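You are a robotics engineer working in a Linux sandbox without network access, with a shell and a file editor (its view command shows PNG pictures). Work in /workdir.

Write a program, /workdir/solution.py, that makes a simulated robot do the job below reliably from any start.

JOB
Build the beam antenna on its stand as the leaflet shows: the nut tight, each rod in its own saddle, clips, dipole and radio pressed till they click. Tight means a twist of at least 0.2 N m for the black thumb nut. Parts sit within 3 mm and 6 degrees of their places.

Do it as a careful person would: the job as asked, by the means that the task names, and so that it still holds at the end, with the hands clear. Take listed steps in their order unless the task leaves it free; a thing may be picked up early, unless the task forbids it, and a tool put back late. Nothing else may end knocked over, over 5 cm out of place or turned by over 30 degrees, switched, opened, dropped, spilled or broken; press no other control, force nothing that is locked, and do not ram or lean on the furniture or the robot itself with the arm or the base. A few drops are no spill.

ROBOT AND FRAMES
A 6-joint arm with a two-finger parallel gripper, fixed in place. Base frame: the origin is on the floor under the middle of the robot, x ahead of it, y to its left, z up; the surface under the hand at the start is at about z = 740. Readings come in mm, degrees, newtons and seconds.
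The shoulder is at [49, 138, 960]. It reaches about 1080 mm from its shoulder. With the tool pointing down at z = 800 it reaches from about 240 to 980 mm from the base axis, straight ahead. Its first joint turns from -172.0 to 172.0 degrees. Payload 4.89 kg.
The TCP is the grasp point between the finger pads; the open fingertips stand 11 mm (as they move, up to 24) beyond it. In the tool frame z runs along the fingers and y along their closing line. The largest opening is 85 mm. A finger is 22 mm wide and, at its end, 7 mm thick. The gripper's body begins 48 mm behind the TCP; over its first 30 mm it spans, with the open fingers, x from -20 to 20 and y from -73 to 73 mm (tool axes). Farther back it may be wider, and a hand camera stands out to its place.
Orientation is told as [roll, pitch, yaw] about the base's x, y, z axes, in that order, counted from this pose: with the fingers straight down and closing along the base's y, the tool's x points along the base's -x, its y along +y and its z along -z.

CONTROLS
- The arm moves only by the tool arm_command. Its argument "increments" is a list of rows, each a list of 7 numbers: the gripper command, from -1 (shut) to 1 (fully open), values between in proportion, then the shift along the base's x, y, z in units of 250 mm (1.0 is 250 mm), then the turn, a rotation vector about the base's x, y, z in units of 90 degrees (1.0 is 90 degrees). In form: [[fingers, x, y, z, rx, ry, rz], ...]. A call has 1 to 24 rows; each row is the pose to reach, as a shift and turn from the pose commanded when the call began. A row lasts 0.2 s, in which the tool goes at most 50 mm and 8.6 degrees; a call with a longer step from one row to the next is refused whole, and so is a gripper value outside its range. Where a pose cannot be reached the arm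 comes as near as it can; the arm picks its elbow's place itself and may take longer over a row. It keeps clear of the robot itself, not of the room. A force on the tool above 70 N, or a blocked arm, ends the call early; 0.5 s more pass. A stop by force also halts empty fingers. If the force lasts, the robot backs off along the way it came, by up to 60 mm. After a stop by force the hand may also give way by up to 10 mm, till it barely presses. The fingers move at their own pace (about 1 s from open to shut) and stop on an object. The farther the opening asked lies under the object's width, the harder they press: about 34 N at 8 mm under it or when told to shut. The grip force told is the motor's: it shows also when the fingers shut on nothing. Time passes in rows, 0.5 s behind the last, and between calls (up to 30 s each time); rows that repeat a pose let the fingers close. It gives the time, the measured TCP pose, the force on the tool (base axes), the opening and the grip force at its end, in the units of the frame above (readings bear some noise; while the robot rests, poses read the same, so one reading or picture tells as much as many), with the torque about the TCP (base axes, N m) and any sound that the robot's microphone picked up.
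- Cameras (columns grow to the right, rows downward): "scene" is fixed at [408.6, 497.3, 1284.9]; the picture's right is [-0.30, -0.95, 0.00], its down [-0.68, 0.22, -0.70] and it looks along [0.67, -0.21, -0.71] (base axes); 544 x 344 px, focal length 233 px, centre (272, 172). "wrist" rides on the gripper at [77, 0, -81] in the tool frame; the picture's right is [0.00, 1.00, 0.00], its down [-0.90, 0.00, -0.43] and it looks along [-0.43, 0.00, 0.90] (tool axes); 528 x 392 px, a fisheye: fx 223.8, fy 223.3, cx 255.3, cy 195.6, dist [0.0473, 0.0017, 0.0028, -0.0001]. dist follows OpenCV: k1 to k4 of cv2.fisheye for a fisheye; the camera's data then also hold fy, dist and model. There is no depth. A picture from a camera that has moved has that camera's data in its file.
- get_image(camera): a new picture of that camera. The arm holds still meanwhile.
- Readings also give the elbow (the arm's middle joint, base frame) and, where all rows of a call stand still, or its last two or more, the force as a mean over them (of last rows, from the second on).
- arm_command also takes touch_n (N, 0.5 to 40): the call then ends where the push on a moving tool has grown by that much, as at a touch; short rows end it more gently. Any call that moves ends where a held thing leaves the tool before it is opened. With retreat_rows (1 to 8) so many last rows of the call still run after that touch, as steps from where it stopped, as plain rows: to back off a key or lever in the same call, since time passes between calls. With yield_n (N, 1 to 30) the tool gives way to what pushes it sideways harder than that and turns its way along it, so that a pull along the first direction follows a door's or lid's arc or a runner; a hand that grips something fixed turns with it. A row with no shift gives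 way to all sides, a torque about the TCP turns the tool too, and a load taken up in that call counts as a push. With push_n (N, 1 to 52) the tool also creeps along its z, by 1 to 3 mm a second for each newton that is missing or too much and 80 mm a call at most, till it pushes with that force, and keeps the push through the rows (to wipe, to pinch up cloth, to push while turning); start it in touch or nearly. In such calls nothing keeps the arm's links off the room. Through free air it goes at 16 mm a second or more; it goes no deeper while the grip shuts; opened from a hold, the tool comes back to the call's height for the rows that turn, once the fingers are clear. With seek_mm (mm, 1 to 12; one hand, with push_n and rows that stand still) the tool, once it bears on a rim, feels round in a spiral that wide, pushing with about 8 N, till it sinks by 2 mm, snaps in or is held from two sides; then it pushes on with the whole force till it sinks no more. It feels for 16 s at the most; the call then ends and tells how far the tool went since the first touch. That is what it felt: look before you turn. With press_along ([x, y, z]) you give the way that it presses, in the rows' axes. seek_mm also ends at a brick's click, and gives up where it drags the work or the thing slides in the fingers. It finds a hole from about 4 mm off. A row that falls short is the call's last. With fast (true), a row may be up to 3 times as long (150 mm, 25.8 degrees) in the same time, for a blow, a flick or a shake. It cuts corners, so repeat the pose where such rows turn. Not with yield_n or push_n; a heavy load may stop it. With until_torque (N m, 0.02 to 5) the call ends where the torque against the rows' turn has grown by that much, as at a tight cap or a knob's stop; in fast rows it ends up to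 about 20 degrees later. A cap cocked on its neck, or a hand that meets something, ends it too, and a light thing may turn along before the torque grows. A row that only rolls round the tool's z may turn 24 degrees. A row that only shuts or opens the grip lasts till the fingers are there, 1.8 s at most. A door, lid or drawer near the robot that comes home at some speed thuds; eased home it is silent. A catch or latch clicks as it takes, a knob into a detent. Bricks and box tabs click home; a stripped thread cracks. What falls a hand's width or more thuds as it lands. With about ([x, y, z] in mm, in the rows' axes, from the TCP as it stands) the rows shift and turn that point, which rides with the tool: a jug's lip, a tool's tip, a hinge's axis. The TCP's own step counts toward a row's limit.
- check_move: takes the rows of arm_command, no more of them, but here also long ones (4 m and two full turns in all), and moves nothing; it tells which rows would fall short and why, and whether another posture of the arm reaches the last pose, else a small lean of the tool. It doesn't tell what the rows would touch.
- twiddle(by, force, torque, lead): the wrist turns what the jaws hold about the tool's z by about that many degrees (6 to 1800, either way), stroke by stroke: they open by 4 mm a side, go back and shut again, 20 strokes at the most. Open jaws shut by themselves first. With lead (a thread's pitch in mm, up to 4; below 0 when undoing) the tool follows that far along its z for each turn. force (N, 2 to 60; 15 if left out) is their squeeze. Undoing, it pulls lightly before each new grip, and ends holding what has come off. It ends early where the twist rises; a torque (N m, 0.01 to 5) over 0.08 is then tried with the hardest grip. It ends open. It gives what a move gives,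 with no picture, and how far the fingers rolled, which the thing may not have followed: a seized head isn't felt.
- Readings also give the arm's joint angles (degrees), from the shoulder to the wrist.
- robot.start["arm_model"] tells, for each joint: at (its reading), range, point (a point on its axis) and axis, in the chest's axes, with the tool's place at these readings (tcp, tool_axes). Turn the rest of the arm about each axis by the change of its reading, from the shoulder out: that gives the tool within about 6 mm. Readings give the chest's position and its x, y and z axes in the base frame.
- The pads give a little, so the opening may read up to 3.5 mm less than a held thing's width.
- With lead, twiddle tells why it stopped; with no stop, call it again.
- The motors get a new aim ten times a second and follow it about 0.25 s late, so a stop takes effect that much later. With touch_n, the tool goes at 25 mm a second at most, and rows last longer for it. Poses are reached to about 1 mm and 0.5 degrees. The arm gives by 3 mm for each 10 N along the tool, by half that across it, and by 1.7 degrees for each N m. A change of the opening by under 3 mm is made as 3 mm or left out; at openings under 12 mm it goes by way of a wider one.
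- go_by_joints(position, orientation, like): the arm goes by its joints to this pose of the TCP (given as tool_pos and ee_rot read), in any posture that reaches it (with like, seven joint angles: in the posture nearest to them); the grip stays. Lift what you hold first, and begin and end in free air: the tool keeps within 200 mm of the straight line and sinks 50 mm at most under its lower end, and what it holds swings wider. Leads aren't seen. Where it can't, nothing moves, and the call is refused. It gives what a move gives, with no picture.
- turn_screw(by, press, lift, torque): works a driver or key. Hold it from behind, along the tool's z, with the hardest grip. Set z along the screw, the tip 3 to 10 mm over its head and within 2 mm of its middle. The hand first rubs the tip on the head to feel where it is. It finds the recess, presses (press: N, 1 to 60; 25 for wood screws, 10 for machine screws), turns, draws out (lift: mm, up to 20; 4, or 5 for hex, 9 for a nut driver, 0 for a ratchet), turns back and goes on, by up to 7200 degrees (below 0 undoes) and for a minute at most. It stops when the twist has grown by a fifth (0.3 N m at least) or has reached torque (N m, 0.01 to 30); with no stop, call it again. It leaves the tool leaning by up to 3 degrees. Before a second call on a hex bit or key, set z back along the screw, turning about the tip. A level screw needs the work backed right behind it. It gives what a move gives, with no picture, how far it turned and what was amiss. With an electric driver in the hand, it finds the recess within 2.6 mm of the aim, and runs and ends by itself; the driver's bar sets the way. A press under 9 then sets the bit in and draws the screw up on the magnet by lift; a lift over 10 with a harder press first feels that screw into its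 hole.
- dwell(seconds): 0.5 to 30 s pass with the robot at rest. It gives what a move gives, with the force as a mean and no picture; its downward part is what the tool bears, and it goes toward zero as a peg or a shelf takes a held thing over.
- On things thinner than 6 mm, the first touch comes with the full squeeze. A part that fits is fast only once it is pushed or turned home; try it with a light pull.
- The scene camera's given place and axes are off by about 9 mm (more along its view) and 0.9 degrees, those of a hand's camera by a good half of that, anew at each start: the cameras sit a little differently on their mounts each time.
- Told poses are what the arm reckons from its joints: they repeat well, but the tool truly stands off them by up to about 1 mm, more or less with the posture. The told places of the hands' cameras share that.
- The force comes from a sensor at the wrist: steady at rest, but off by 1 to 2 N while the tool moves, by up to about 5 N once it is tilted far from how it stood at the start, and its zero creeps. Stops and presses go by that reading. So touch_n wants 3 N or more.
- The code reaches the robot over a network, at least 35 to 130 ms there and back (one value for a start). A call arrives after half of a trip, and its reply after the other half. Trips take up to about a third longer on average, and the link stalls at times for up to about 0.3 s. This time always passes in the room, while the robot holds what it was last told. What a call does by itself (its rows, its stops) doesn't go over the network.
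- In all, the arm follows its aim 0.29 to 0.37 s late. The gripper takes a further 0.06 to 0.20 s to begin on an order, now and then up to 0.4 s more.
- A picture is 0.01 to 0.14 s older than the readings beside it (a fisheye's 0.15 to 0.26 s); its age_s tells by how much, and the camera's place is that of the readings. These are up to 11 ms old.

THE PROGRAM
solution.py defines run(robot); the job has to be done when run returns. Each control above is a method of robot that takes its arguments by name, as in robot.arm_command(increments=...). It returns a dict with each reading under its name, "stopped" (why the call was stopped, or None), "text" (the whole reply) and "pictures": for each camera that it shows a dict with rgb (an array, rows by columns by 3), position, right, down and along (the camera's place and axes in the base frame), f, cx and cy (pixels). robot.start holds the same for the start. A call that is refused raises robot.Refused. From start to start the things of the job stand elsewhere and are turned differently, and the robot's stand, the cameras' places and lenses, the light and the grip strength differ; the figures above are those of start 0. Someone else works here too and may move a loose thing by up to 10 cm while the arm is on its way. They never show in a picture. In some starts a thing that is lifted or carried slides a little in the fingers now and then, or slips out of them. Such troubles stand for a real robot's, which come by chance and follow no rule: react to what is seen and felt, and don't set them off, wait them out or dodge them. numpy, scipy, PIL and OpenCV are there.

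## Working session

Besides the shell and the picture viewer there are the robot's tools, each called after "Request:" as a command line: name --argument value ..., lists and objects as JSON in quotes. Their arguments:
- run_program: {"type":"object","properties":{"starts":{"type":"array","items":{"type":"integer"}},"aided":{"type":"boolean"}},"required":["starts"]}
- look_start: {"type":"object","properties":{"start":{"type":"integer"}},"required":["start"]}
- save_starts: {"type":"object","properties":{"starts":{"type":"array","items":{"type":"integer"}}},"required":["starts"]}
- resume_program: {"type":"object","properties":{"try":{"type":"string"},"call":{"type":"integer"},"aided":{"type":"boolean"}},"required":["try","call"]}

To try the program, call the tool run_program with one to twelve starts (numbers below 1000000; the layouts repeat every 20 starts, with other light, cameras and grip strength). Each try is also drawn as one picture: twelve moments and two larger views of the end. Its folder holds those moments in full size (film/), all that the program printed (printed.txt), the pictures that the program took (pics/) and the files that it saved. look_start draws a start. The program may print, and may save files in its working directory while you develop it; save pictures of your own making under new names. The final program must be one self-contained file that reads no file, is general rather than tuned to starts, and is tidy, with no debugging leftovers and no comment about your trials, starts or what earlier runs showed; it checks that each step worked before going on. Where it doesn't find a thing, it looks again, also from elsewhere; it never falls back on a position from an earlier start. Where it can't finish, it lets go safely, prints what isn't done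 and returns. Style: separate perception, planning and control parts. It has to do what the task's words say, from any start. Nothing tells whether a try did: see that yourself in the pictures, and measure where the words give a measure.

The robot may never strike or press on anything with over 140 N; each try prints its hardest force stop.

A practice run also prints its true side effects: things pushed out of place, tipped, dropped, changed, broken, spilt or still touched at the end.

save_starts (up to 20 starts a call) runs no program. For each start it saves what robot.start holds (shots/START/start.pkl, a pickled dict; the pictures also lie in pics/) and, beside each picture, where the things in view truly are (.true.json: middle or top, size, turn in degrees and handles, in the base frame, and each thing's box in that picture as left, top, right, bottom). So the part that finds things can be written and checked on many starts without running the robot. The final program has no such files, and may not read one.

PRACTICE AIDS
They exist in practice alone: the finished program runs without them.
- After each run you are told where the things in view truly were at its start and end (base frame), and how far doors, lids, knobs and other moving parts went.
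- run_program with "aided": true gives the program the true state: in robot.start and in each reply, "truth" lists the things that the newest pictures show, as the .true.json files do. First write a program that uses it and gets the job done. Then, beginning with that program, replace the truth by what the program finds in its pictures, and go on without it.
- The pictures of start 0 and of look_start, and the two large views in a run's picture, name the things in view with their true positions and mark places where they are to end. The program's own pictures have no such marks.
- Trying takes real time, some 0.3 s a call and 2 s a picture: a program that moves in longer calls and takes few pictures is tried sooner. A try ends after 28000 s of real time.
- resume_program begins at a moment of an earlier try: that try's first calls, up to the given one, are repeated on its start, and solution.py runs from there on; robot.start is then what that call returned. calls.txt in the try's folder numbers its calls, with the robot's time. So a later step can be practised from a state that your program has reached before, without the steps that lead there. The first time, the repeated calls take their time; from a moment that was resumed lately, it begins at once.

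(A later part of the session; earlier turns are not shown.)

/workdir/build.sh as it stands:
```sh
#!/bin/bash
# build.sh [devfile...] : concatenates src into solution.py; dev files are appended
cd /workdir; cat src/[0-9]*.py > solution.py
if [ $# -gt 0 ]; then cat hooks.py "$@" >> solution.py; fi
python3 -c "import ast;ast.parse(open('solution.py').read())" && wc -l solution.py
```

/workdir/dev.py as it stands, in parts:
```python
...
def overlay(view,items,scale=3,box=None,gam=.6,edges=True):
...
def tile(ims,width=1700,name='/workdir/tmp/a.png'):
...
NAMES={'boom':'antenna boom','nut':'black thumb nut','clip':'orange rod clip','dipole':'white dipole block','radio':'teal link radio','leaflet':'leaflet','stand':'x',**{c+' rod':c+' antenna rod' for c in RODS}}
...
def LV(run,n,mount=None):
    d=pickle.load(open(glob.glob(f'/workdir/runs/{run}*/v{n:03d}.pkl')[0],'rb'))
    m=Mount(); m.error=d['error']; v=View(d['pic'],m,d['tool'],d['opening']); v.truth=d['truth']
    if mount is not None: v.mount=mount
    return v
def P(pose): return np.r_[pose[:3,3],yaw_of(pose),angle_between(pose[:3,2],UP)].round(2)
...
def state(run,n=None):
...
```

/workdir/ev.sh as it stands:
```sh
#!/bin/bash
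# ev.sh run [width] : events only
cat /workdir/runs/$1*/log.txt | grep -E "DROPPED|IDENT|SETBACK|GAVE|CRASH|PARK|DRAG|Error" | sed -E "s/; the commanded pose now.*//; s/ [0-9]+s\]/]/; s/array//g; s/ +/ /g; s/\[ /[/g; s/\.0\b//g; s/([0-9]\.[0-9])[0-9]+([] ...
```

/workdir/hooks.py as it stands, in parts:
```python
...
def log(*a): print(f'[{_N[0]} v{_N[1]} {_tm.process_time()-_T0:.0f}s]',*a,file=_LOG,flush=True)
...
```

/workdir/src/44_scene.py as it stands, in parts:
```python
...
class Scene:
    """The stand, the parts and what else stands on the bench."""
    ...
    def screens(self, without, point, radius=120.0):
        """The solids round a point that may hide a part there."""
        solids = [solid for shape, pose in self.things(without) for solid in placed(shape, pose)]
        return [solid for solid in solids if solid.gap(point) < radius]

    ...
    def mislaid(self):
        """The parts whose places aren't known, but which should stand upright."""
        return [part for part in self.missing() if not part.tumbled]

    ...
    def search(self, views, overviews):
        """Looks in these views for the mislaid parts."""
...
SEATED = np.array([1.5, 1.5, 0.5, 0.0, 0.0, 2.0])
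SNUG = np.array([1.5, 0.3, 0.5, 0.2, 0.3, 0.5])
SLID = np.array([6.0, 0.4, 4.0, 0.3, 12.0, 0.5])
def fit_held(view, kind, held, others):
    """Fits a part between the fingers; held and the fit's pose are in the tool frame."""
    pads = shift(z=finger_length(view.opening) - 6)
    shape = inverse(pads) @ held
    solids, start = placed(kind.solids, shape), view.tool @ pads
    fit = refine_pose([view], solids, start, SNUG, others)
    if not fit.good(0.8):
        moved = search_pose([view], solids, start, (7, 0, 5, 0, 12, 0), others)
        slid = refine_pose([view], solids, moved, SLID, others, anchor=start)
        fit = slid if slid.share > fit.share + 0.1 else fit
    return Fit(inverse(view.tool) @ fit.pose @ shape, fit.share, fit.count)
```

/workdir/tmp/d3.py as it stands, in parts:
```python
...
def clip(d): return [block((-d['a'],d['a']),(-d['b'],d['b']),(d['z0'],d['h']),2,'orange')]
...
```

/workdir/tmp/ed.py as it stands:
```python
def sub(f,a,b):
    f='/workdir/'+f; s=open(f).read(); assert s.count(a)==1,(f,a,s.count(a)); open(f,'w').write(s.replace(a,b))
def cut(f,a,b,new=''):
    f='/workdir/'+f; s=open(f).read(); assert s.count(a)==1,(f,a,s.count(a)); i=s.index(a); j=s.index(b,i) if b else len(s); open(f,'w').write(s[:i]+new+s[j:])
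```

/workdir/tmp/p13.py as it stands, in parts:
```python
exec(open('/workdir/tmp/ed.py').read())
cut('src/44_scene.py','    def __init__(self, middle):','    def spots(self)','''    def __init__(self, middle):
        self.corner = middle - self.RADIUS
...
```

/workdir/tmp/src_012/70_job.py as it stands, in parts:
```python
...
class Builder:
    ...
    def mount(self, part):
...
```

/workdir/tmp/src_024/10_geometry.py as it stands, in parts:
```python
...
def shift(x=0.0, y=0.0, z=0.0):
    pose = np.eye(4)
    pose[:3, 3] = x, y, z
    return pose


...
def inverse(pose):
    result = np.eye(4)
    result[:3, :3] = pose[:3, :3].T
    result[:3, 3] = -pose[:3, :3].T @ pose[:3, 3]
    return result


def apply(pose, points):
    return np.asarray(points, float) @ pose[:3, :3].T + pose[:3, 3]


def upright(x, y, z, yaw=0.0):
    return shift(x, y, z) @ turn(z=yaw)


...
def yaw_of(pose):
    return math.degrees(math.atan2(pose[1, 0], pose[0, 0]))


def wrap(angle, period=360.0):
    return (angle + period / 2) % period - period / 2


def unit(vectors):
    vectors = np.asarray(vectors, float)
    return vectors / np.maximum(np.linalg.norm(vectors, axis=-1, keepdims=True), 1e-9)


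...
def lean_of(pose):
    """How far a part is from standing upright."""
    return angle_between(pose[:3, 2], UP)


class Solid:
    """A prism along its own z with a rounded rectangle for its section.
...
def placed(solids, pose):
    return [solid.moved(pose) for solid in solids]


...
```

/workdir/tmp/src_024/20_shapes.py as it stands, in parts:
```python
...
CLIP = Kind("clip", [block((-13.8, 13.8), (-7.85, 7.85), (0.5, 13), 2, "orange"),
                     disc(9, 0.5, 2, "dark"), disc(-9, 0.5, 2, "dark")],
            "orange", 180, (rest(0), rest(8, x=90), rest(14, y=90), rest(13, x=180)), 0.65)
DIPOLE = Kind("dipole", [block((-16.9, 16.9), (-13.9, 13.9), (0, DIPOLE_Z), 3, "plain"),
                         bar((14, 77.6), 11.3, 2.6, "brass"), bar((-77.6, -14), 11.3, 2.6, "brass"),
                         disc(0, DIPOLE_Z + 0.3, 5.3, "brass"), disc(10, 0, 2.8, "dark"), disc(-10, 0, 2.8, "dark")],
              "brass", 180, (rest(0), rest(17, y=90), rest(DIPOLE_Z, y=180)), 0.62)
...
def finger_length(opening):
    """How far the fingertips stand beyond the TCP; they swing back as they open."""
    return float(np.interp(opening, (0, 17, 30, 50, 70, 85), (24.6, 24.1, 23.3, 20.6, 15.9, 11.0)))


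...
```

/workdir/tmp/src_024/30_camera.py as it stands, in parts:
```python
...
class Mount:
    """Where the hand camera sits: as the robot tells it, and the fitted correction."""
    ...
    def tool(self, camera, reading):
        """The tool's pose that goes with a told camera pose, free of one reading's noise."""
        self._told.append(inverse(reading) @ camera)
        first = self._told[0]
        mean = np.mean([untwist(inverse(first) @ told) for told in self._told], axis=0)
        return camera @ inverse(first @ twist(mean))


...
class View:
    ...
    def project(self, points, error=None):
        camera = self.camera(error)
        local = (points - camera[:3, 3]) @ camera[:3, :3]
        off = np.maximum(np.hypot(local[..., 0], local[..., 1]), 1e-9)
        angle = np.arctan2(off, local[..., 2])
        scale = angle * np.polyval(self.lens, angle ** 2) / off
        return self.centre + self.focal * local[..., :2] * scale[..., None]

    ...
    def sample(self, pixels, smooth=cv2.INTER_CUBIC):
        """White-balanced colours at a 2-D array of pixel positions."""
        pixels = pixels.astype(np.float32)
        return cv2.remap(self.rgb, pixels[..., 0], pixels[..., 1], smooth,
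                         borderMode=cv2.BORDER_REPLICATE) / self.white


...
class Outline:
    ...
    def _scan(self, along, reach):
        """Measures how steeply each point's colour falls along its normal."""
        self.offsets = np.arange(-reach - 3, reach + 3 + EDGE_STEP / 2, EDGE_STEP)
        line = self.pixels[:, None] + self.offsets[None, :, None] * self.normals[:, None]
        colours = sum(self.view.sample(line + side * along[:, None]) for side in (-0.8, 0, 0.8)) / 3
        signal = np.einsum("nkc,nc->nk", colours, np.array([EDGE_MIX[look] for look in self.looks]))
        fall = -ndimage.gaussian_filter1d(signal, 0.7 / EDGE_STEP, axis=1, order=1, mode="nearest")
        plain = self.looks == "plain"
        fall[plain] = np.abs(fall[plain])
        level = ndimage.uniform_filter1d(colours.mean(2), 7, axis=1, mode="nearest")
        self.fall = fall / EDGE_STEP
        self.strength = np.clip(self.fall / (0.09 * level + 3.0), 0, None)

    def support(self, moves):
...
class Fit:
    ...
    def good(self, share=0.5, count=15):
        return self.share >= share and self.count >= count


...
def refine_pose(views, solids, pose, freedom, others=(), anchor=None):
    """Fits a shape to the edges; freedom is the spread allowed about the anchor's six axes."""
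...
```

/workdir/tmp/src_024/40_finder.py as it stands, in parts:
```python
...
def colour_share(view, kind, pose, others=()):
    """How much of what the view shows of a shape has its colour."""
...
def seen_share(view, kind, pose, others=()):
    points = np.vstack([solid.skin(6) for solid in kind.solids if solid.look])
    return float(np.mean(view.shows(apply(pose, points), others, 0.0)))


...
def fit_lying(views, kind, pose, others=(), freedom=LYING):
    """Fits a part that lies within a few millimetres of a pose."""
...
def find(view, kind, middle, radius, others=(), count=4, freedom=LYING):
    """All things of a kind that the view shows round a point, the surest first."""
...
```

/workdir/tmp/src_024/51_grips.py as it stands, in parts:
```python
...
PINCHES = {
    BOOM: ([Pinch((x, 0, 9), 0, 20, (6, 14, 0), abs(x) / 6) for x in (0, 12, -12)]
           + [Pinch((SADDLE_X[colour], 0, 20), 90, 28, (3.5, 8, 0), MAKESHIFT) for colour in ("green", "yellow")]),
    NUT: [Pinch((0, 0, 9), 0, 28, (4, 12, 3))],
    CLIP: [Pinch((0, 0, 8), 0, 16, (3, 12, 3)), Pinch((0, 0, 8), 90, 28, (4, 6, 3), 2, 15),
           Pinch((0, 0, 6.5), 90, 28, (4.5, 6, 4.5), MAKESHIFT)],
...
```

View /workdir/tmp/a.png

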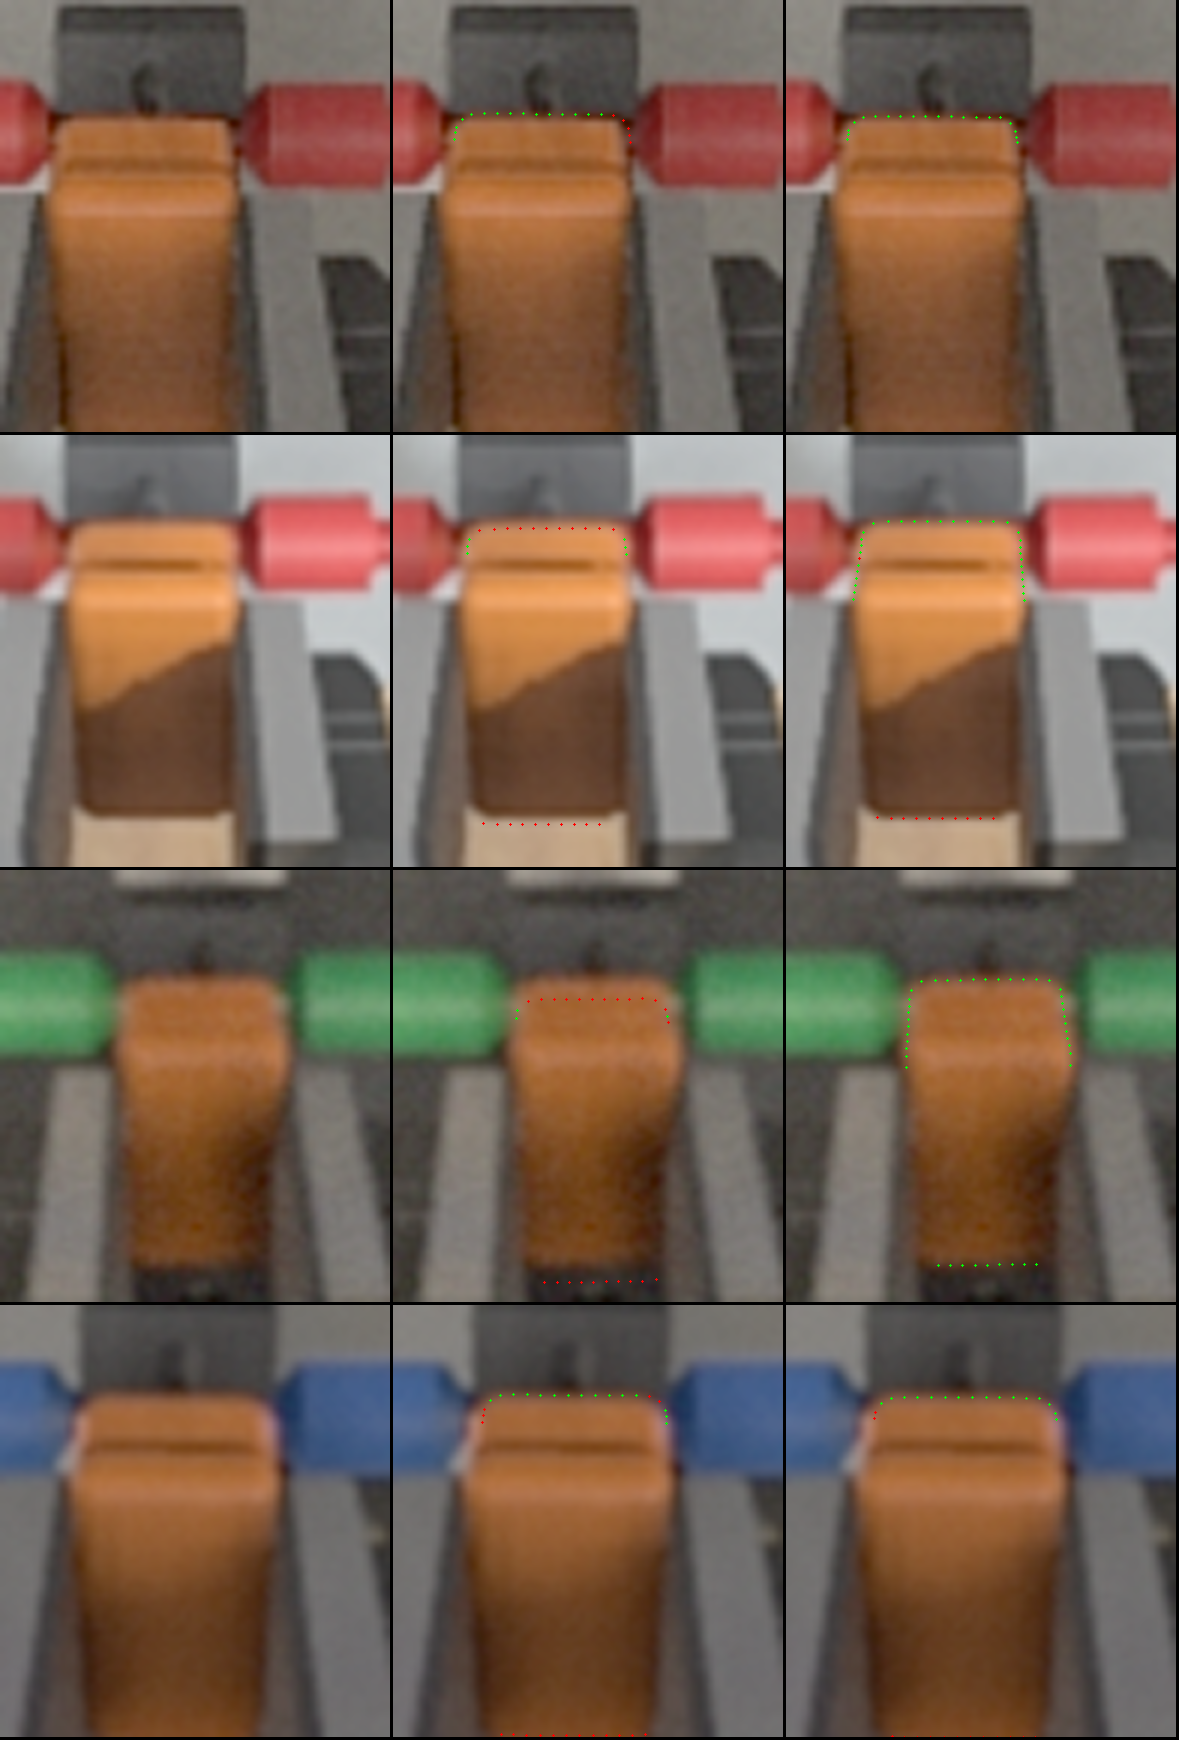

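```bash
cd /workdir; cat > tmp/t_h4.py <<'E'
exec(open('/workdir/dev.py').read())
import re
rows=[]
for d in sorted(glob.glob('/workdir/runs/02[34]*'))+sorted(glob.glob('/workdir/runs/01[589]*')):
    run=os.path.basename(d); k=None; last=None
    for l in open(d+'/log.txt'):
        m=re.match(r'\[(\d+) v\d+.*?\] (MOUNT|PARK) ([a-z ]+?) \[',l)
        if m: k=m.group(3); c=int(m.group(1)); first=True
        m=re.search(r'\] way \((.*?)\) (\d+) open.*?\[(.*?)\] > \[(.*?)\]',l)
        if m: pt=eval(m.group(1)); cl=int(m.group(2)); src=np.array(m.group(3).split(),float)
        m=re.match(r'\[(\d+) v(\d+).*?\] held ',l)
        if m and k=='clip' and first and src[4]<1 and pt==(0,0,8):
            first=False
            try: v=LV(run,int(m.group(2))); sc=state(run,c)
            except Exception as e: continue
            pin=PINCHES[CLIP][0 if cl==0 else 1]; held=inverse(pin.tool(0,0))
            mid=(v.tool@held@shift(z=6.5))[:3,3]
            ts=[t for t in v.truth or [] if 'clip' in t['name'] and np.linalg.norm(np.array(t['centre'])-mid)<12]
            if not ts: continue
            p=min([q for q in sc.parts if q.kind is CLIP and not q.mounted and q.pose is not None],key=lambda q:np.linalg.norm(q.pose[:2,3]-src[:2]))
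            rows.append((run,int(m.group(2)),cl,held,sc.screens([p],v.tool[:3,3],200),ts[0]))
pickle.dump([(a,b,c,d,[(s.pose,s.half,s.radius,s.look) for s in e],f) for a,b,c,d,e,f in rows],open('/workdir/tmp/held.pkl','wb')); print(len(rows))
E
OMP_NUM_THREADS=1 python3 tmp/t_h4.py
cat > tmp/t_h5.py <<'E'
exec(open('/workdir/dev.py').read())
rows=pickle.load(open('/workdir/tmp/held.pkl','rb'))
E={0:[],90:[]}
for run,n,cl,held,oth,t in rows:
    v=LV(run,n); oth=[Solid(*s) for s in oth]
    f=fit_held(v,CLIP,held,oth)
    tc=apply(inverse(v.tool),t['centre']); nom=apply(held,(0,0,6.5)); got=apply(f.pose,(0,0,6.5))
    pads=shift(z=finger_length(v.opening)-6); sn=refine_pose([v],placed(CLIP.solids,inverse(pads)@held),v.tool@pads,SNUG,oth)
    tilt=lean_of(v.tool@f.pose)
    E[cl].append(np.r_[tc-nom,tc-got])
    if t['tilt']>2 or tilt>2 or np.abs(tc-nom).max()>1.6 or np.abs(tc-got).max()>1.6 or sn.share<.8:
        print(run[:3],run[-3:],n,cl,'true',(tc-nom).round(1),t['tilt'],'fit',(got-nom).round(1),round(tilt),'%.2f/%d snug %.2f/%d'%(f.share,f.count,sn.share,sn.count))
for cl,e in E.items(): e=np.array(e); print(cl,len(e),'median',np.median(e,0),'mad',1.48*np.median(abs(e-np.median(e,0)),0))
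E
OMP_NUM_THREADS=1 python3 tmp/t_h5.py
```

```text
275
023 121 43 0 true [ 1.4 -0.3 -0.1] 0 fit [1.2 0.1 0. ] 0 0.75/48 snug 0.75/48
023 123 42 0 true [-0.1 -0.3 -0.9] 0 fit [ 0.2  0.  -0.1] 0 0.67/32 snug 0.67/32
023 125 42 0 true [-0.7 -0.3  0. ] 0 fit [ 0.1 -0.2  0. ] 0 0.65/31 snug 0.65/31
023 126 45 0 true [ 0.5 -0.5 -0.1] 0 fit [0.8 0.2 0.1] 0 0.71/48 snug 0.71/48
023 127 44 0 true [1.1 0.1 0. ] 0 fit [ 1.1  0.1 -0. ] 0 0.72/48 snug 0.72/48
023 128 45 0 true [0.4 0.6 0.1] 0 fit [-0.2  0.1  0. ] 0 0.61/31 snug 0.61/31
023 130 46 0 true [-0.  -0.2 -0.1] 0 fit [ 0.9 -0.   0.1] 0 0.68/47 snug 0.68/47
023 131 28 0 true [-1.7 -0.1  0.5] 0 fit [-0.3 -0.3  0.1] 0 1.00/30 snug 1.00/30
023 131 64 0 true [-0.8 -1.2 -0.2] 0 fit [ 0.   0.1 -0. ] 0 0.64/32 snug 0.64/32
023 131 80 90 true [-1.9  0.3  0.1] 0 fit [-0.2  0.   0.1] 0 1.00/44 snug 1.00/44
024 132 66 0 true [ 1.2  0.6 -0.5] 0 fit [0.7 0.5 0.1] 0 0.60/47 snug 0.60/47
024 132 69 0 true [ 0.5  0.5 -0.3] 0 fit [0.6 0.4 0.2] 0 0.75/40 snug 0.75/40
024 134 74 90 true [-0.7  0.1  2.2] 0 fit [ 1.3 -0.   0.3] 0 0.92/44 snug 0.92/44
024 135 40 0 true [0.8 0.4 0.3] 0 fit [0.8 0.1 0.1] 0 0.77/48 snug 0.77/48
024 136 43 0 true [0.3 0.3 0.5] 1 fit [0.7 0.1 0.1] 0 0.73/48 snug 0.73/48
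024 143 42 0 true [-0.5 -0.7  0.5] 0 fit [-1.3 -0.4  1.7] 7 0.77/31 snug 0.64/30
024 146 42 0 true [-0.  -0.5  0.1] 0 fit [0.7 0.2 0.1] 0 0.72/48 snug 0.72/48
024 146 54 90 true [-1.8  0.   0.2] 0 fit [-0.7  0.   0.1] 0 1.00/44 snug 1.00/44
024 148 49 0 true [0.7 0.3 0.6] 0 fit [0.5 0.2 0.1] 0 0.71/38 snug 0.71/38
024 148 55 0 true [1.4 0.3 2.5] 1 fit [2.2 0.1 0.2] 0 0.99/48 snug 0.99/48
018 103 107 0 true [-0.8  0.6 -0.4] 0 fit [0.  0.  0.1] 0 0.79/32 snug 0.79/32
018 105 111 0 true [-1.7 -0.1  0.2] 0 fit [ 0.   0.1 -0.1] 0 0.93/32 snug 0.93/32
019 108 73 0 true [-0.5 -0.3  0.2] 0 fit [-0.4  0.1 -0. ] 0 0.52/30 snug 0.52/30
019 110 18 0 true [-1.1  0.5  0.1] 0 fit [-0.1  0.   0. ] 0 0.63/32 snug 0.63/32
019 110 141 0 true [-0.5  0.2 -0.8] 0 fit [1.  0.  0.1] 0 0.67/48 snug 0.67/48
0 188 median [ 0.09  0.11  0.06  0.01  0.1  -0.03] mad [0.7  0.49 0.48 0.59 0.47 0.39]
90 87 median [ 0.27  0.03  0.05  0.21  0.03 -0.06] mad [0.74 0.46 0.46 0.56 0.45 0.42]
```

```bash
cd /workdir; python3 - <<'E'
import re,glob,numpy as np
for f in sorted(glob.glob('runs/02[34]*/log.txt')+glob.glob('runs/01[589]*/log.txt')):
    for l in open(f):
        m=re.search(r'\] (MOUNT|PARK) ([a-z ]+?) \[',l)
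        if m: k=m.group(2)
        m=re.search(r'(v\d+).*held \[(.*?)\] (.*)',l)
        if m:
            x=np.array(m.group(2).split(),float)
            if abs(x[:3]).max()>1.5 or abs(x[3:]).max()>1.5: print(f[5:8],f[14:17],m.group(1),k,x.round(1),m.group(3))
E
cat > tmp/t_h6.py <<'E'
exec(open('/workdir/dev.py').read())
rows=pickle.load(open('/workdir/tmp/held.pkl','rb'))
PR=[(1.5,.5),(1,.7),(.7,.7),(.5,.7),(.3,1.),(.01,.01)]
E=[]
for run,n,cl,held,oth,t in rows:
    v=LV(run,n); oth=[Solid(*s) for s in oth]; pads=shift(z=finger_length(v.opening)-6); shape=inverse(pads)@held
    tc=apply(inverse(v.tool),t['centre']); r=[]
    for a,b in PR:
        sn=refine_pose([v],placed(CLIP.solids,shape),v.tool@pads,np.array([a,.3,b,.2,.3,.5]),oth)
        r.append(np.r_[tc-apply(inverse(v.tool)@sn.pose@shape,(0,0,6.5)),sn.share])
    E.append(r)
E=np.array(E); runs=np.array([r[0] for r in rows])
for i,p in enumerate(PR):
    e=E[:,i].copy()
    print(p,'rms',e[:,:3].std(0),'max',abs(e[:,:3]).max(0),'share p5',np.percentile(e[:,3],5))
E
OMP_NUM_THREADS=1 python3 tmp/t_h6.py
```

```text
015 29/ v18 clip [ 0.2  0.1 -1.2  0.   5.4 -0.1] 0.80/30
018 100 v62 green rod [ 0.3  1.4 -2.3  0.2  0.3  0.4] 0.97/141
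018 100 v105 clip [-0.1 -0.2  3.5 -0.  -8.9 -0. ] 0.83/49
018 103 v102 clip [ 0.   0.7  1.5  0.1  0.1 -0.1] 0.94/68
018 103 v189 green rod [ 0.1 -2.5 10.1 19.7  0.  -0.3] 0.90/152
018 103 v193 green rod [ 0.1 -2.5  9.4 18.2  0.  -0.2] 0.91/150
018 103 v197 green rod [ 0.1 -2.3  9.8 20.1 -0.  -0.4] 0.92/154
018 103 v201 green rod [ 0.1 -2.7 10.6 21.4 -0.  -0.3] 0.93/150
018 103 v205 green rod [-0.1 -2.5 10.  19.6  0.1  0.3] 0.92/151
018 107 v126 clip [ 0.1  0.9  1.6  0.1 -0.1  0.1] 1.00/68
018 107 v129 clip [ 0.  -1.5  1.1 -0.   0.   0. ] 1.00/44
018 111 v148 clip [-0.  -1.3  1.7 -0.1  0.3  0.2] 0.84/44
019 101 v266 clip [-1.3  0.   1.5 -0.   3.2  0. ] 0.77/47
019 104 v63 red rod [ 0.1 -1.8 -0.   0.1 -0.   0.3] 0.99/200
019 109 v19 clip [-0.   0.9 -0.8  4.3  0.1  0.1] 0.96/45
019 110 v99 yellow rod [-0.1 -1.7  0.4  0.2  0.  -0.1] 1.00/258
023 120 v74 clip [  0.6  -0.3   2.4  -0.  -10.3   0.1] 0.85/39
023 120 v75 clip [-0.6  0.1 -2.4  0.  11.  -0. ] 1.00/28
023 120 v77 clip [-0.3 -0.2  3.1  0.  -6.8  0. ] 0.93/42
023 120 v78 clip [-0.3  0.1 -2.6  0.   8.7 -0.1] 1.00/43
023 120 v80 clip [  0.2  -0.1   3.   -0.  -10.    0. ] 0.85/48
023 120 v81 clip [ 0.   0.1 -3.1  0.   7.7 -0. ] 1.00/28
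024 133 v51 clip [ 2.4  0.5  3.2  0.  -5.5  0.1] 0.95/38
024 143 v42 clip [-2.   0.4 -1.4  0.   6.9  0. ] 0.77/31
024 148 v55 clip [-1.6  0.1 -0.1 -0.   0.  -0. ] 0.99/47
(1.5, 0.5) rms [0.61 0.49 0.45] max [2.03 1.47 2.33] share p5 0.725746141735258
(1, 0.7) rms [0.61 0.49 0.44] max [1.79 1.46 1.9 ] share p5 0.7259771806751009
(0.7, 0.7) rms [0.61 0.49 0.45] max [1.78 1.46 1.51] share p5 0.720447673899651
(0.5, 0.7) rms [0.62 0.49 0.49] max [1.77 1.46 1.48] share p5 0.7099148677311364
(0.3, 1.0) rms [0.68 0.49 0.64] max [1.84 1.51 2.03] share p5 0.6685453351428422
(0.01, 0.01) rms [0.73 0.48 0.47] max [1.91 1.5  2.54] share p5 0.23500000000000004
```

```bash
cd /workdir; python3 - <<'E'
exec(open('tmp/ed.py').read())
sub('src/44_scene.py','SNUG = np.array([1.5, 0.3, 0.5, 0.2, 0.3, 0.5])','SNUG = np.array([0.8, 0.3, 0.8, 0.2, 0.3, 0.5])')
sub('src/44_scene.py','''    if not fit.good(0.8):
        moved''','''    if not fit.good(0.7):
        moved''')
sub('src/44_scene.py','slid.share > fit.share + 0.1 else','slid.share > fit.share + 0.2 else')
E
./ev.sh 024_start132; ./ev.sh 024_start134; ./lg.sh 024_start146 70 84 200
```

```text
[22 v11] PARK nut [687.6 222.9 740.1 0. 0. ]
[29 v12] SETBACK stopped in row 4: the held thing left the tool
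[47 v19] IDENT nut True [16] [695. 224. 761.] (([694.1 224.3 747.7]) ([-0. -0. 1.])) 1.00/216 TRUTH [([694 224 747] 66 0)]
[47 v19] PARK nut [694.1 224.3 740.6 59.2 0. ]
[60 v21] PARK clip [577.5 210.9 740.0 80.9 0. ]
[72 v23] PARK clip [645.3 454.6 740.1 75.1 0. ]
[84 v25] PARK clip [590.0 385.8 740.2 59.3 0. ]
[260 v50] SETBACK stopped in row 7: the held thing left the tool
[282 v59] IDENT clip True [56] [552. 338. 761.] (([551.4  336.0 749.0]) ([-0.9 -0.1 0. ])) 0.90/255 TRUTH [([551 335 748] -80 90)]
[282 v59] PARK clip [558.0 337.2 749.0 100.2 90. ]
[295 v61] PARK clip [529.9 168.3 748. -127.9 90. ]
[45 v21] IDENT dipole False [18] [642. 170. 763.] None 0.00/0 TRUTH [([949 29 750] 159 0)]
[58 v26] IDENT dipole False [23] [702. 171. 768.] None 0.00/0 TRUTH [([949 29 750] 159 0)]
[77 v34] IDENT dipole True [31] [909. 44. 761.] (([947.9 28.8 752.5]) ([0. -0. 1.])) 0.77/799 TRUTH [([949 29 750] 159 0)]
[77 v34] PARK yellow rod [709.7 295.7 760.1 79.9 0. ]
[90 v36] PARK clip [641.8 413.0 740.1 99.7 0. ]
[102 v38] PARK clip [622.8 467.6 740.0 108.1 0. ]
[226 v51] SETBACK stopped in row 5: the held thing left the tool
[248 v60] IDENT yellow rod True [57] [582. 273. 758.] (([582.3 273.8  747.4]) ([0. 0. 1.])) 0.94/604 TRUTH [([583 274 746] -11 90)]
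[70 v18] 11 [804.1 423. 816.9 81.8 0.1] F [-0.1 0.7 0. ] T [-0.1 -0.02 0.01] w 35.6 t 140.0
[71 v19] refit True [804.15 423.53 739.85 -98.44 0. ] was [803.85 422.96 740.1 -98.39 0. ] 0.53/246
[72 v19] 14 {touch_n: 5.0} [804.7 423.1 767. 81.9 0.1] F [0.2 -0.3 -0.2] T [0.04 0.02 0.02] w 35.6 t 144.0
[73 v19] 1 [804.7 423.1 767. 81.8 0.1] F [-0.1 0. 0. ] T [0.19 -0.04 0.03] w 20.0 t 145.6
[74 v19] 5 {touch_n: 12} [804.6 423.3 783.2 81.9 0.1] F [-0.2 0.1 -1.7] T [0.01 -0.03 -0.01] w 20.0 t 147.4
[75 v19] 9 [719.5 390.2 858.1 90.2 0.1] F [0.3 -0.1 -0.8] T [0.05 0.05 0.02] w 20.0 t 150.0
[76 v20] held [0.38 -0.01 0.05 -0.04 0.13 -0.24] 0.75/248
[76 v20] sighted [0.17 0.14 0.02] 0.02 0.98/111
[77 v20] 4 [720.2 390.8 849.2 90.1 0.1] F [0.2 0.3 -1. ] T [-0.05 0.02 0.02] w 20.0 t 152.1
[78 v20] 16 {touch_n: 4} [720.2 391.1 842.2 90.1 0.1] F [0.3 -0.7 -1.7] T [0.09 0.09 0. ] w 20.0 t 154.0 stopped in row 6: TOUCH
[78 v20] gap 20.08
[78 v20] gap 20.08
[79 v20] 6 {push_n: 8, seek_mm: 3} [719.3 390.6 821.9 89. 1.02] F [1. 1.3 0.4] T [-0.08 -0.02 0.04] w 20.0 t 160.9 the tool went since the first touch: [-0.6, -0.4, 0.0] stopped in row 6: it sank and 
[80 v20] 3 [719.4 390.6 821.9 90.4 0.1] F [0. 0. -0.7] T [0.01 -0.03 0.01] w 20.0 t 162.3
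[80 v20] gap -0.22
[81 v20] 1 [719.4 390.7 821.9 90.5 0. ] F [0.2 -0.2 0.5] T [0.03 0.02 0.01] w 26.8 t 163.5
[82 v20] 6 [719.2 390.4 871.5 90.5 0. ] F [0.3 0.1 -0.2] T [-0.01 0.05 0.01] w 26.8 t 165.6
[83 v21] seated boom True [-0.14 -0.14 -0.33 -0. -0. 0.43] 0.85/219
[83 v21] boom now [719.36 390.66 794.92 -89.53 0. ] 0.85/219
[83 v21] MOUNT nut [884.16 -37.47 739.97 0. 0. ]
[83 v21] way (0, 0, 9) 0 open 44.0 back 50.0 [884.16 -37.47 768.39 0. 0. ] > [719.36 390.66 838.34 -51.53 0. ]
[84 v21] 1 [719.2 390.4 871.4 90.5 0. ] F [0. 0.1 -0.5] T [0. 0. 0.] w 43.6 t 167.9
```

```bash
cd /workdir; cat > tmp/t_d.py <<'E'
exec(open('/workdir/dev.py').read())
run='024_start134'
m=Mount(); m.error=LV(run,20).mount.error
ims=[]
true=upright(949,29,740,159)
for n in list(range(1,5))+list(range(11,15)):
    v=LV(run,n,m)
    fs=find(v,DIPOLE,v.tool[:2,3],360,count=3)
    g=fit_lying([v],DIPOLE,true)
    print(n,v.tool[:3,3].round(),[(P(f.pose)[:4],round(f.share,2)) for f in fs],'true: %.2f/%d'%(g.share,g.count),'seen %.2f col %.2f up %.2f'%(seen_share(v,DIPOLE,true),colour_share(v,DIPOLE,g.pose) if g.count else 0,unit(v.eye-true[:3,3])[2]))
    if g.count: ims.append(overlay(v,[(DIPOLE.solids,g.pose)],4))
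tile(ims)
E
OMP_NUM_THREADS=1 python3 tmp/t_d.py
```

```text
1 [ 570.   -1. 1050.] [] true: 0.50/88 seen 1.00 col 0.83 up 0.66
2 [ 570.  400. 1050.] [] true: 0.00/0 seen 0.00 col 0.00 up 0.56
3 [ 780.  329. 1050.] [] true: 0.39/92 seen 1.00 col 0.54 up 0.71
4 [ 780.    0. 1050.] [] true: 0.53/107 seen 1.00 col 0.90 up 0.85
11 [ 440.  220. 1050.] [] true: 0.00/0 seen 0.19 col 0.00 up 0.54
12 [ 640. -220. 1050.] [] true: 0.00/0 seen 0.00 col 0.00 up 0.66
13 [ 600.  580. 1050.] [(array([719.5 , 287.9 , 740.01,  80.09]), 0.6)] true: 0.27/39 seen 0.85 col 0.27 up 0.49
14 [ 860.  170. 1049.] [] true: 0.37/109 seen 1.00 col 0.82 up 0.87
```

View /workdir/tmp/a.png

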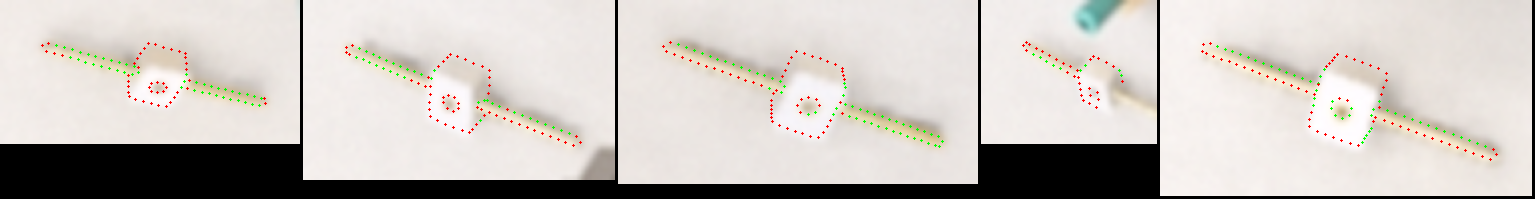

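```bash
cd /workdir; cat > tmp/t_e.py <<'E'
exec(open('/workdir/dev.py').read())
out=[]
for d in sorted(glob.glob('/workdir/runs/02[34]*'))+sorted(glob.glob('/workdir/runs/01[589]*')):
    run=os.path.basename(d)
    m=Mount(); m.error=LV(run,12).mount.error; vs=[LV(run,n,m) for n in (1,3,4)]
    t=[t for v in vs for t in v.truth or [] if 'dipole' in t['name']]
    if not t: continue
    true=upright(*t[0]['centre'][:2],740,t[0]['yaw']); v=vs[-1]
    px=v.project(apply(true,[(50,0,0),(-50,0,0),(40,40,0),(-40,-40,0)])); lv=np.median(v.sample(px[None])[0].mean(1))
    sh=[fit_lying([w],DIPOLE,true).share for w in vs]
    out.append((lv,run,np.round(sh,2)))
for o in sorted(out,key=lambda o:-o[0]): print('%.0f'%o[0],o[1][:3],o[1][-3:],o[2],end=' | ')
tile([LV('024_start134',n).rgb.astype(np.uint8)[:,:,::-1] for n in (4,31,32)])
E
OMP_NUM_THREADS=1 python3 tmp/t_e.py; grep -E "MOUNT dip" -A12 runs/024_start134/log.txt | grep -E "refit|held|sighted"
```

```text
218 024 134 [0.5  0.39 0.53] | 169 015 t29 [0.62 0.63 0.71] | 167 024 136 [0.77 0.8  0.83] | 165 015 t24 [0.7  0.92 0.9 ] | 164 019 109 [0.75 0.8  0.86] | 154 015 t16 [0.72 0.76 0.79] | 150 019 104 [0.81 0.86 0.92] | 150 023 128 [0.8  0.87 0.89] | 149 024 135 [0.73 0.88 0.85] | 147 019 108 [0.83 0.9  0.95] | 147 023 131 [0.75 0.77 0.9 ] | 147 015 t28 [0.79 0.87 0.94] | 146 023 127 [0.77 0.8  0.79] | 145 024 137 [0.75 0.77 0.87] | 144 023 129 [0.8  0.81 0.84] | 143 023 121 [0.82 0.87 0.87] | 142 023 124 [0.7  0.95 0.91] | 142 023 125 [0.69 0.97 0.72] | 141 018 105 [0.82 0.99 0.84] | 140 024 146 [0.76 0.86 0.86] | 140 023 130 [0.86 0.94 0.86] | 137 018 107 [0.79 0.87 0.87] | 137 024 148 [0.8  0.82 0.87] | 134 024 132 [0.79 0.73 0.85] | 132 015 t30 [0.62 0.88 0.8 ] | 131 015 t31 [0.84 0.85 0.97] | 129 018 100 [0.75 1.   0.74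] | 128 018 103 [0.89 0.87 0.93] | 127 023 123 [0.89 0.89 0.97] | 126 019 110 [0.91 0.96 0.86] | 126 023 120 [0.83 0.98 0.79] | 124 018 111 [0.73 0.8  0.9 ] | 122 015 t26 [0.68 0.78 0.82] | 121 024 138 [0.92 0.88 1.  ] | 119 018 106 [0.81 0.86 0.86] | 115 015 t27 [0.77 0.87 0.79] | 114 015 t25 [0.83 1.   0.84] | 112 024 140 [0.81 0.98 0.79] | 111 023 122 [0.7  0.91 0.8 ] | 106 019 102 [0.7  0.93 0.82] | 106 023 126 [0.74 0.89 0.88] | 103 024 139 [0.82 0.99 0.86] | 101 015 t22 [0.67 0.92 0.79] | 100 024 143 [0.87 0.88 0.98] | 99 015 t21 [0.82 0.84 0.9 ] | 96 015 t23 [0.87 0.8  0.98] | 95 019 101 [0.9  0.84 0.92] | 90 024 133 [0.83 0.84 0.91] | [382 v88 44s] refit True [948.11  28.79 741.52 158.49   0.  ] was [947.97  28.86 741.22 158.47   0.  ] 0.95/271
[388 v89 44s] held [-0.22  0.04 -0.01  0.04  0.02 -0.11] 0.87/270
[388 v89 44s] sighted [ 0.64 -0.01 -0.04] 0.02 0.93/100
```

View /workdir/tmp/a.png

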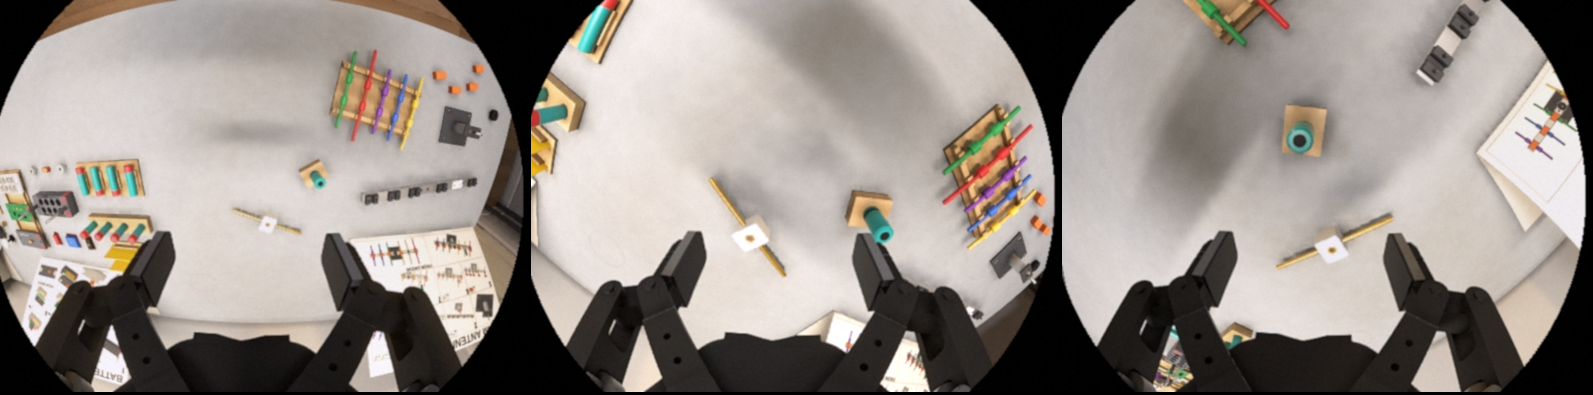

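```bash
cd /workdir; python3 - <<'E'
exec(open('tmp/ed.py').read())
sub('src/30_camera.py','''        self.strength = np.clip(self.fall / (0.09 * level + 3.0), 0, None)
''','''        contrast = np.clip(np.minimum(level, 310 - level), 0, None)      # highlights come out flat
        self.strength = np.clip(self.fall / (0.09 * contrast + 3.0), 0, None)
''')
E
cat > tmp/t_s.py <<'E'
exec(open('/workdir/dev.py').read())
import re
for run in sys.argv[1:]:
    lines=open(f'/workdir/runs/{run}/log.txt').read().split('\n')
    last=int(re.match(r'\[\d+ v(\d+)',next(l for l in lines if ' found ' in l)).group(1))
    m=Mount(); m.error=LV(run,last).mount.error
    vs=[v for v in (LV(run,n,m) for n in range(1,last+1)) if v.tool[2,3]>1040]
    truth={(t['name'],tuple(t['centre'])):t for v in vs for t in v.truth or []}
    sc=Scene(); sc.stand=state(run,60).stand; used=0
    for k in range(4,len(vs)+1):
        sc.search(vs[used:k],vs[:k]); used=k
        if not sc.mislaid(): break
    bad=[]
    for p in sc.parts:
        if p.pose is None: bad.append(p.kind.name+' MISSING'); continue
        ts=[t for t in truth.values() if NAMES[p.kind.name] in t['name']]
        if not ts: continue
        t=min(ts,key=lambda t:np.linalg.norm(np.array(t['centre'][:2])-p.pose[:2,3]))
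        e=np.linalg.norm(np.array(t['centre'][:2])-p.pose[:2,3]); a=wrap(t['yaw']-yaw_of(p.pose),p.kind.period) if p.kind.period else 0
        if e>3.5 or abs(a)>5: bad.append('%s off %.0f %.0f'%(p.kind.name,e,a))
    print(run,'views',used,'of',len(vs),bad,flush=True)
E
export OMP_NUM_THREADS=1; R=$(cd runs; ls -d 024* 023* 015* 019*); A=$(echo $R | tr ' ' '\n' | awk 'NR%2'); B=$(echo $R | tr ' ' '\n' | awk '!(NR%2)'); (python3 tmp/t_s.py $A > tmp/sa.txt 2>&1 &  python3 tmp/t_s.py $B > tmp/sb.txt 2>&1; wait); cat tmp/sa.txt tmp/sb.txt | sort | sed 's/_start/ /' | tr '\n' ';'
```

```text
(no output)
```

```bash
cd /workdir; sed -i "s/sc.stand=state(run,60).stand/sc.stand=upright(*np.array(re.findall(r'\\\\[(.*?)\\\\]',next(l for l in lines if ' calib ' in l))[-1].split(),float)[:4])/" tmp/t_s.py; export OMP_NUM_THREADS=1; R=$(cd runs; ls -d 024* 023* 015* 019*); A=$(echo $R | tr ' ' '\n' | awk 'NR%2'); B=$(echo $R | tr ' ' '\n' | awk '!(NR%2)'); (python3 tmp/t_s.py $A > tmp/sa.txt 2>&1 &  python3 tmp/t_s.py $B > tmp/sb.txt 2>&1; wait); cat tmp/sa.txt tmp/sb.txt | sort | sed 's/_start/ /' | tr '\n' ';'
```

```text
015 16 views 4 of 4 [];015 21 views 5 of 5 [];015 22 views 8 of 8 [];015 23 views 4 of 4 [];015 24 views 4 of 4 [];015 25 views 4 of 4 [];015 26 views 4 of 4 [];015 27 views 4 of 4 [];015 28 views 5 of 5 [];015 29 views 4 of 4 [];015 30 views 4 of 4 [];015 31 views 4 of 4 [];019 101 views 5 of 5 [];019 102 views 4 of 4 [];019 104 views 4 of 4 [];019 108 views 5 of 5 [];019 109 views 4 of 4 [];019 110 views 4 of 4 [];023 120 views 5 of 5 [];023 121 views 5 of 5 [];023 122 views 4 of 4 [];023 123 views 4 of 4 [];023 124 views 4 of 4 [];023 125 views 4 of 4 [];023 126 views 4 of 4 [];023 127 views 4 of 4 [];023 128 views 5 of 5 [];023 129 views 4 of 4 [];023 130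 views 4 of 4 [];023 131 views 4 of 4 [];024 132 views 5 of 5 [];024 133 views 5 of 5 [];024 134 views 4 of 8 [];024 135 views 4 of 4 [];024 136 views 4 of 4 [];024 137 views 4 of 4 [];024 138 views 5 of 5 [];024 139 views 5 of 5 [];024 140 views 5 of 5 [];024 143 views 4 of 4 [];024 146 views 4 of 4 [];024 148 views 8 of 8 [];
```

```bash
cd /workdir; ./build.sh; python3 - <<'E'
import ast,re,collections,io,tokenize
s=open('solution.py').read(); t=ast.parse(s)
names=collections.Counter(tok.string for tok in tokenize.generate_tokens(io.StringIO(s).readline) if tok.type==tokenize.NAME)
fs=collections.Counter(re.findall(r'[A-Za-z_]\w*',' '.join(re.findall(r'f"[^"]*"',s))))
print('once:',[n for n,c in names.items() if c+fs[n]==1 and any(
   (isinstance(x,(ast.FunctionDef,ast.ClassDef)) and x.name==n) or (isinstance(x,ast.Name) and x.id==n and isinstance(x.ctx,ast.Store)) or (isinstance(x,ast.alias) and x.name==n) or (isinstance(x,ast.arg) and x.arg==n) or (isinstance(x,ast.Attribute) and x.attr==n and isinstance(x.ctx,ast.Store)) for x in ast.walk(t))])
for f in ast.walk(t):
    if isinstance(f,ast.FunctionDef):
        loads={x.id for x in ast.walk(f) if isinstance(x,ast.Name) and isinstance(x.ctx,ast.Load)}
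        un=[x.id for x in ast.walk(f) if isinstance(x,ast.Name) and isinstance(x.ctx,ast.Store) and x.id not in loads and x.id!='_']+[a.arg for a in f.args.args if a.arg not in loads and a.arg!='self']
        if un: print(f.name,un)
L=s.split('\n'); print('long',[(i+1,len(l)) for i,l in enumerate(L) if len(l)>120])
for i,l in enumerate(L):
    if l.startswith('# ----') and L[i+1].startswith('# ') and not L[i+1].startswith('# ---') and not (L[i-1]=='' and L[i-2]=='' and L[i-3]!=''): print('spacing',i+1)
    if l!=l.rstrip(): print('trailing',i+1)
print([l for l in L if re.search(r'truth|open\(|trial|debug|TODO|start \d|pickle',l)])
print([l.strip() for l in L if '#' in l and not l.startswith('# ---')])
E
tail -c 100 solution.py | od -c | tail -3
```

```text
2193 solution.py
once: ['numpy', 'run']
pick ['scene']
long [(1862, 122)]
spacing 15
spacing 797
spacing 961
spacing 1290
spacing 1611
[]
['# Geometry: rigid poses are 4x4 matrices; lengths in mm, angles in degrees.', "# The kit and the hand. A part's origin is the middle of its underside (a", "# rod's: the middle of its axis); x runs along the boom, towards its short rods.", "HEAD_Z = 55.0                # the stand's head, which bears the boom", 'BAR_Z = 15.0                 # heights on the boom', "ROD_REST_Z = 19.5            # a rod's axis over the bench, on the rod rest", "HOLDER_Z = 17.0              # the radio's holder", 'NUT_START = 5.0              # so high over its seat the nut meets the thread', 'look: str                # the colour by which it is first spotted', 'period: float            # it is the same after this turn about z; 0 if it is round', 'rests: tuple             # the poses in which it can lie on the bench, the most upright first', 'proof: float = 0.8       # so much of its outline must be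 seen to believe in it', 'heights: tuple = (0.0,)  # it is first sought upright at these heights over the bench', "# The leaflet's order, with each part's seat on the boom.", '# Perception: the hand camera and the fitting of shapes to its pictures.', '# Across the outline of a thing, this mix of red, green and blue falls outwards.', 'contrast = np.clip(np.minimum(level, 310 - level), 0, None)      # highlights come out flat', '# Perception: finding parts on the bench and in the hand.', '# Hue (degrees), its tolerance, and the least saturation.', '# Perception: the stand, which also serves to find how the camera is mounted.', '# Perception: finding a lost part, wherever and however it has come to lie.', 'WOOD_HUE = 38.0              # wood is redder than this, brass mostly yellower', '# Perception: what is known about the bench.', 'seat: np.ndarray         # its place on the boom', "pose: np.ndarray = None  # None while its place isn't known", 'mounted: bool = False    # it sits on its seat,', 'fast: bool = False       # and is pressed or screwed home', 'tumbled: bool = False    # it may have come to lie in any way', "self.mirages = []        # (kind, pose) of things that were seen, but weren't there", '# Planning: where the hand can go.', "DOWN = turn(y=180)           # the tool's axes with the fingers straight down", '# Planning: how the parts can be gripped.', "closing: float           # 0 closes along the part's y, 90 along its x", 'depths: tuple            # how far past the point the fingertips may go: down, sideways and up', 'swing: float = 180.0     # the hand may come from so far round the closing line', 'MAKESHIFT = 5.0              # a pinch that costs so much serves only to shift a part or turn it over', '# Planning: picks, paths and parking places.', 'NUT_STROKE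 = 76.0            # longer strokes would sweep the fingers into the saddles', "grip: np.ndarray         # the tool in the part's frame", "source: np.ndarray       # the part's pose, or one of its lookalikes", "opening: float           # the fingers' opening as they come in", 'back: float              # the hand comes in along its axis from so far back', 'landing: np.ndarray      # here the open hand comes down,', 'start: np.ndarray        # here it shuts,', 'end: np.ndarray          # and here it lets go', 'LOOK_BACK = 50.0         # the hand looks at a part from so far behind its grip', 'LET_GO = 7.0             # it opens by so much to let go', 'SLANT = 64.0             # and slants by so much at most', "self.shunned = []    # the tool's poses at which a grip has failed", '# Control: moving the arm.', 'GIVE = 0.3               # mm that the arm gives for each newton along the tool', 'self.clicks = 0          # the parts heard to click home, less those heard to pop out again', 'self.aim = self.pose     # the pose that the motors were last given', '# Control: carrying the camera about.', '# Control: taking, carrying and letting go.', 'self.part = None     # the part in the hand,', 'self.held = None     # its pose in the tool frame,', 'self.width = None    # its width between the fingers,', 'self.refuge = None   # and a pose at which it can be set down', '# Control: the job.', 'meets: float             # here it first meets the stud, pegs or hole', 'entered: float           # below this, they have entered', 'snap_top: float = 0.0    # for a part that clicks home: the height of its top', 'SETBACKS = 8                 # so many are borne with at each stage of the job']
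0000120   l   d   e   r   (   r   o   b   o   t   )   .   b   u   i   l
0000140   d   (   )  \n
0000144
```

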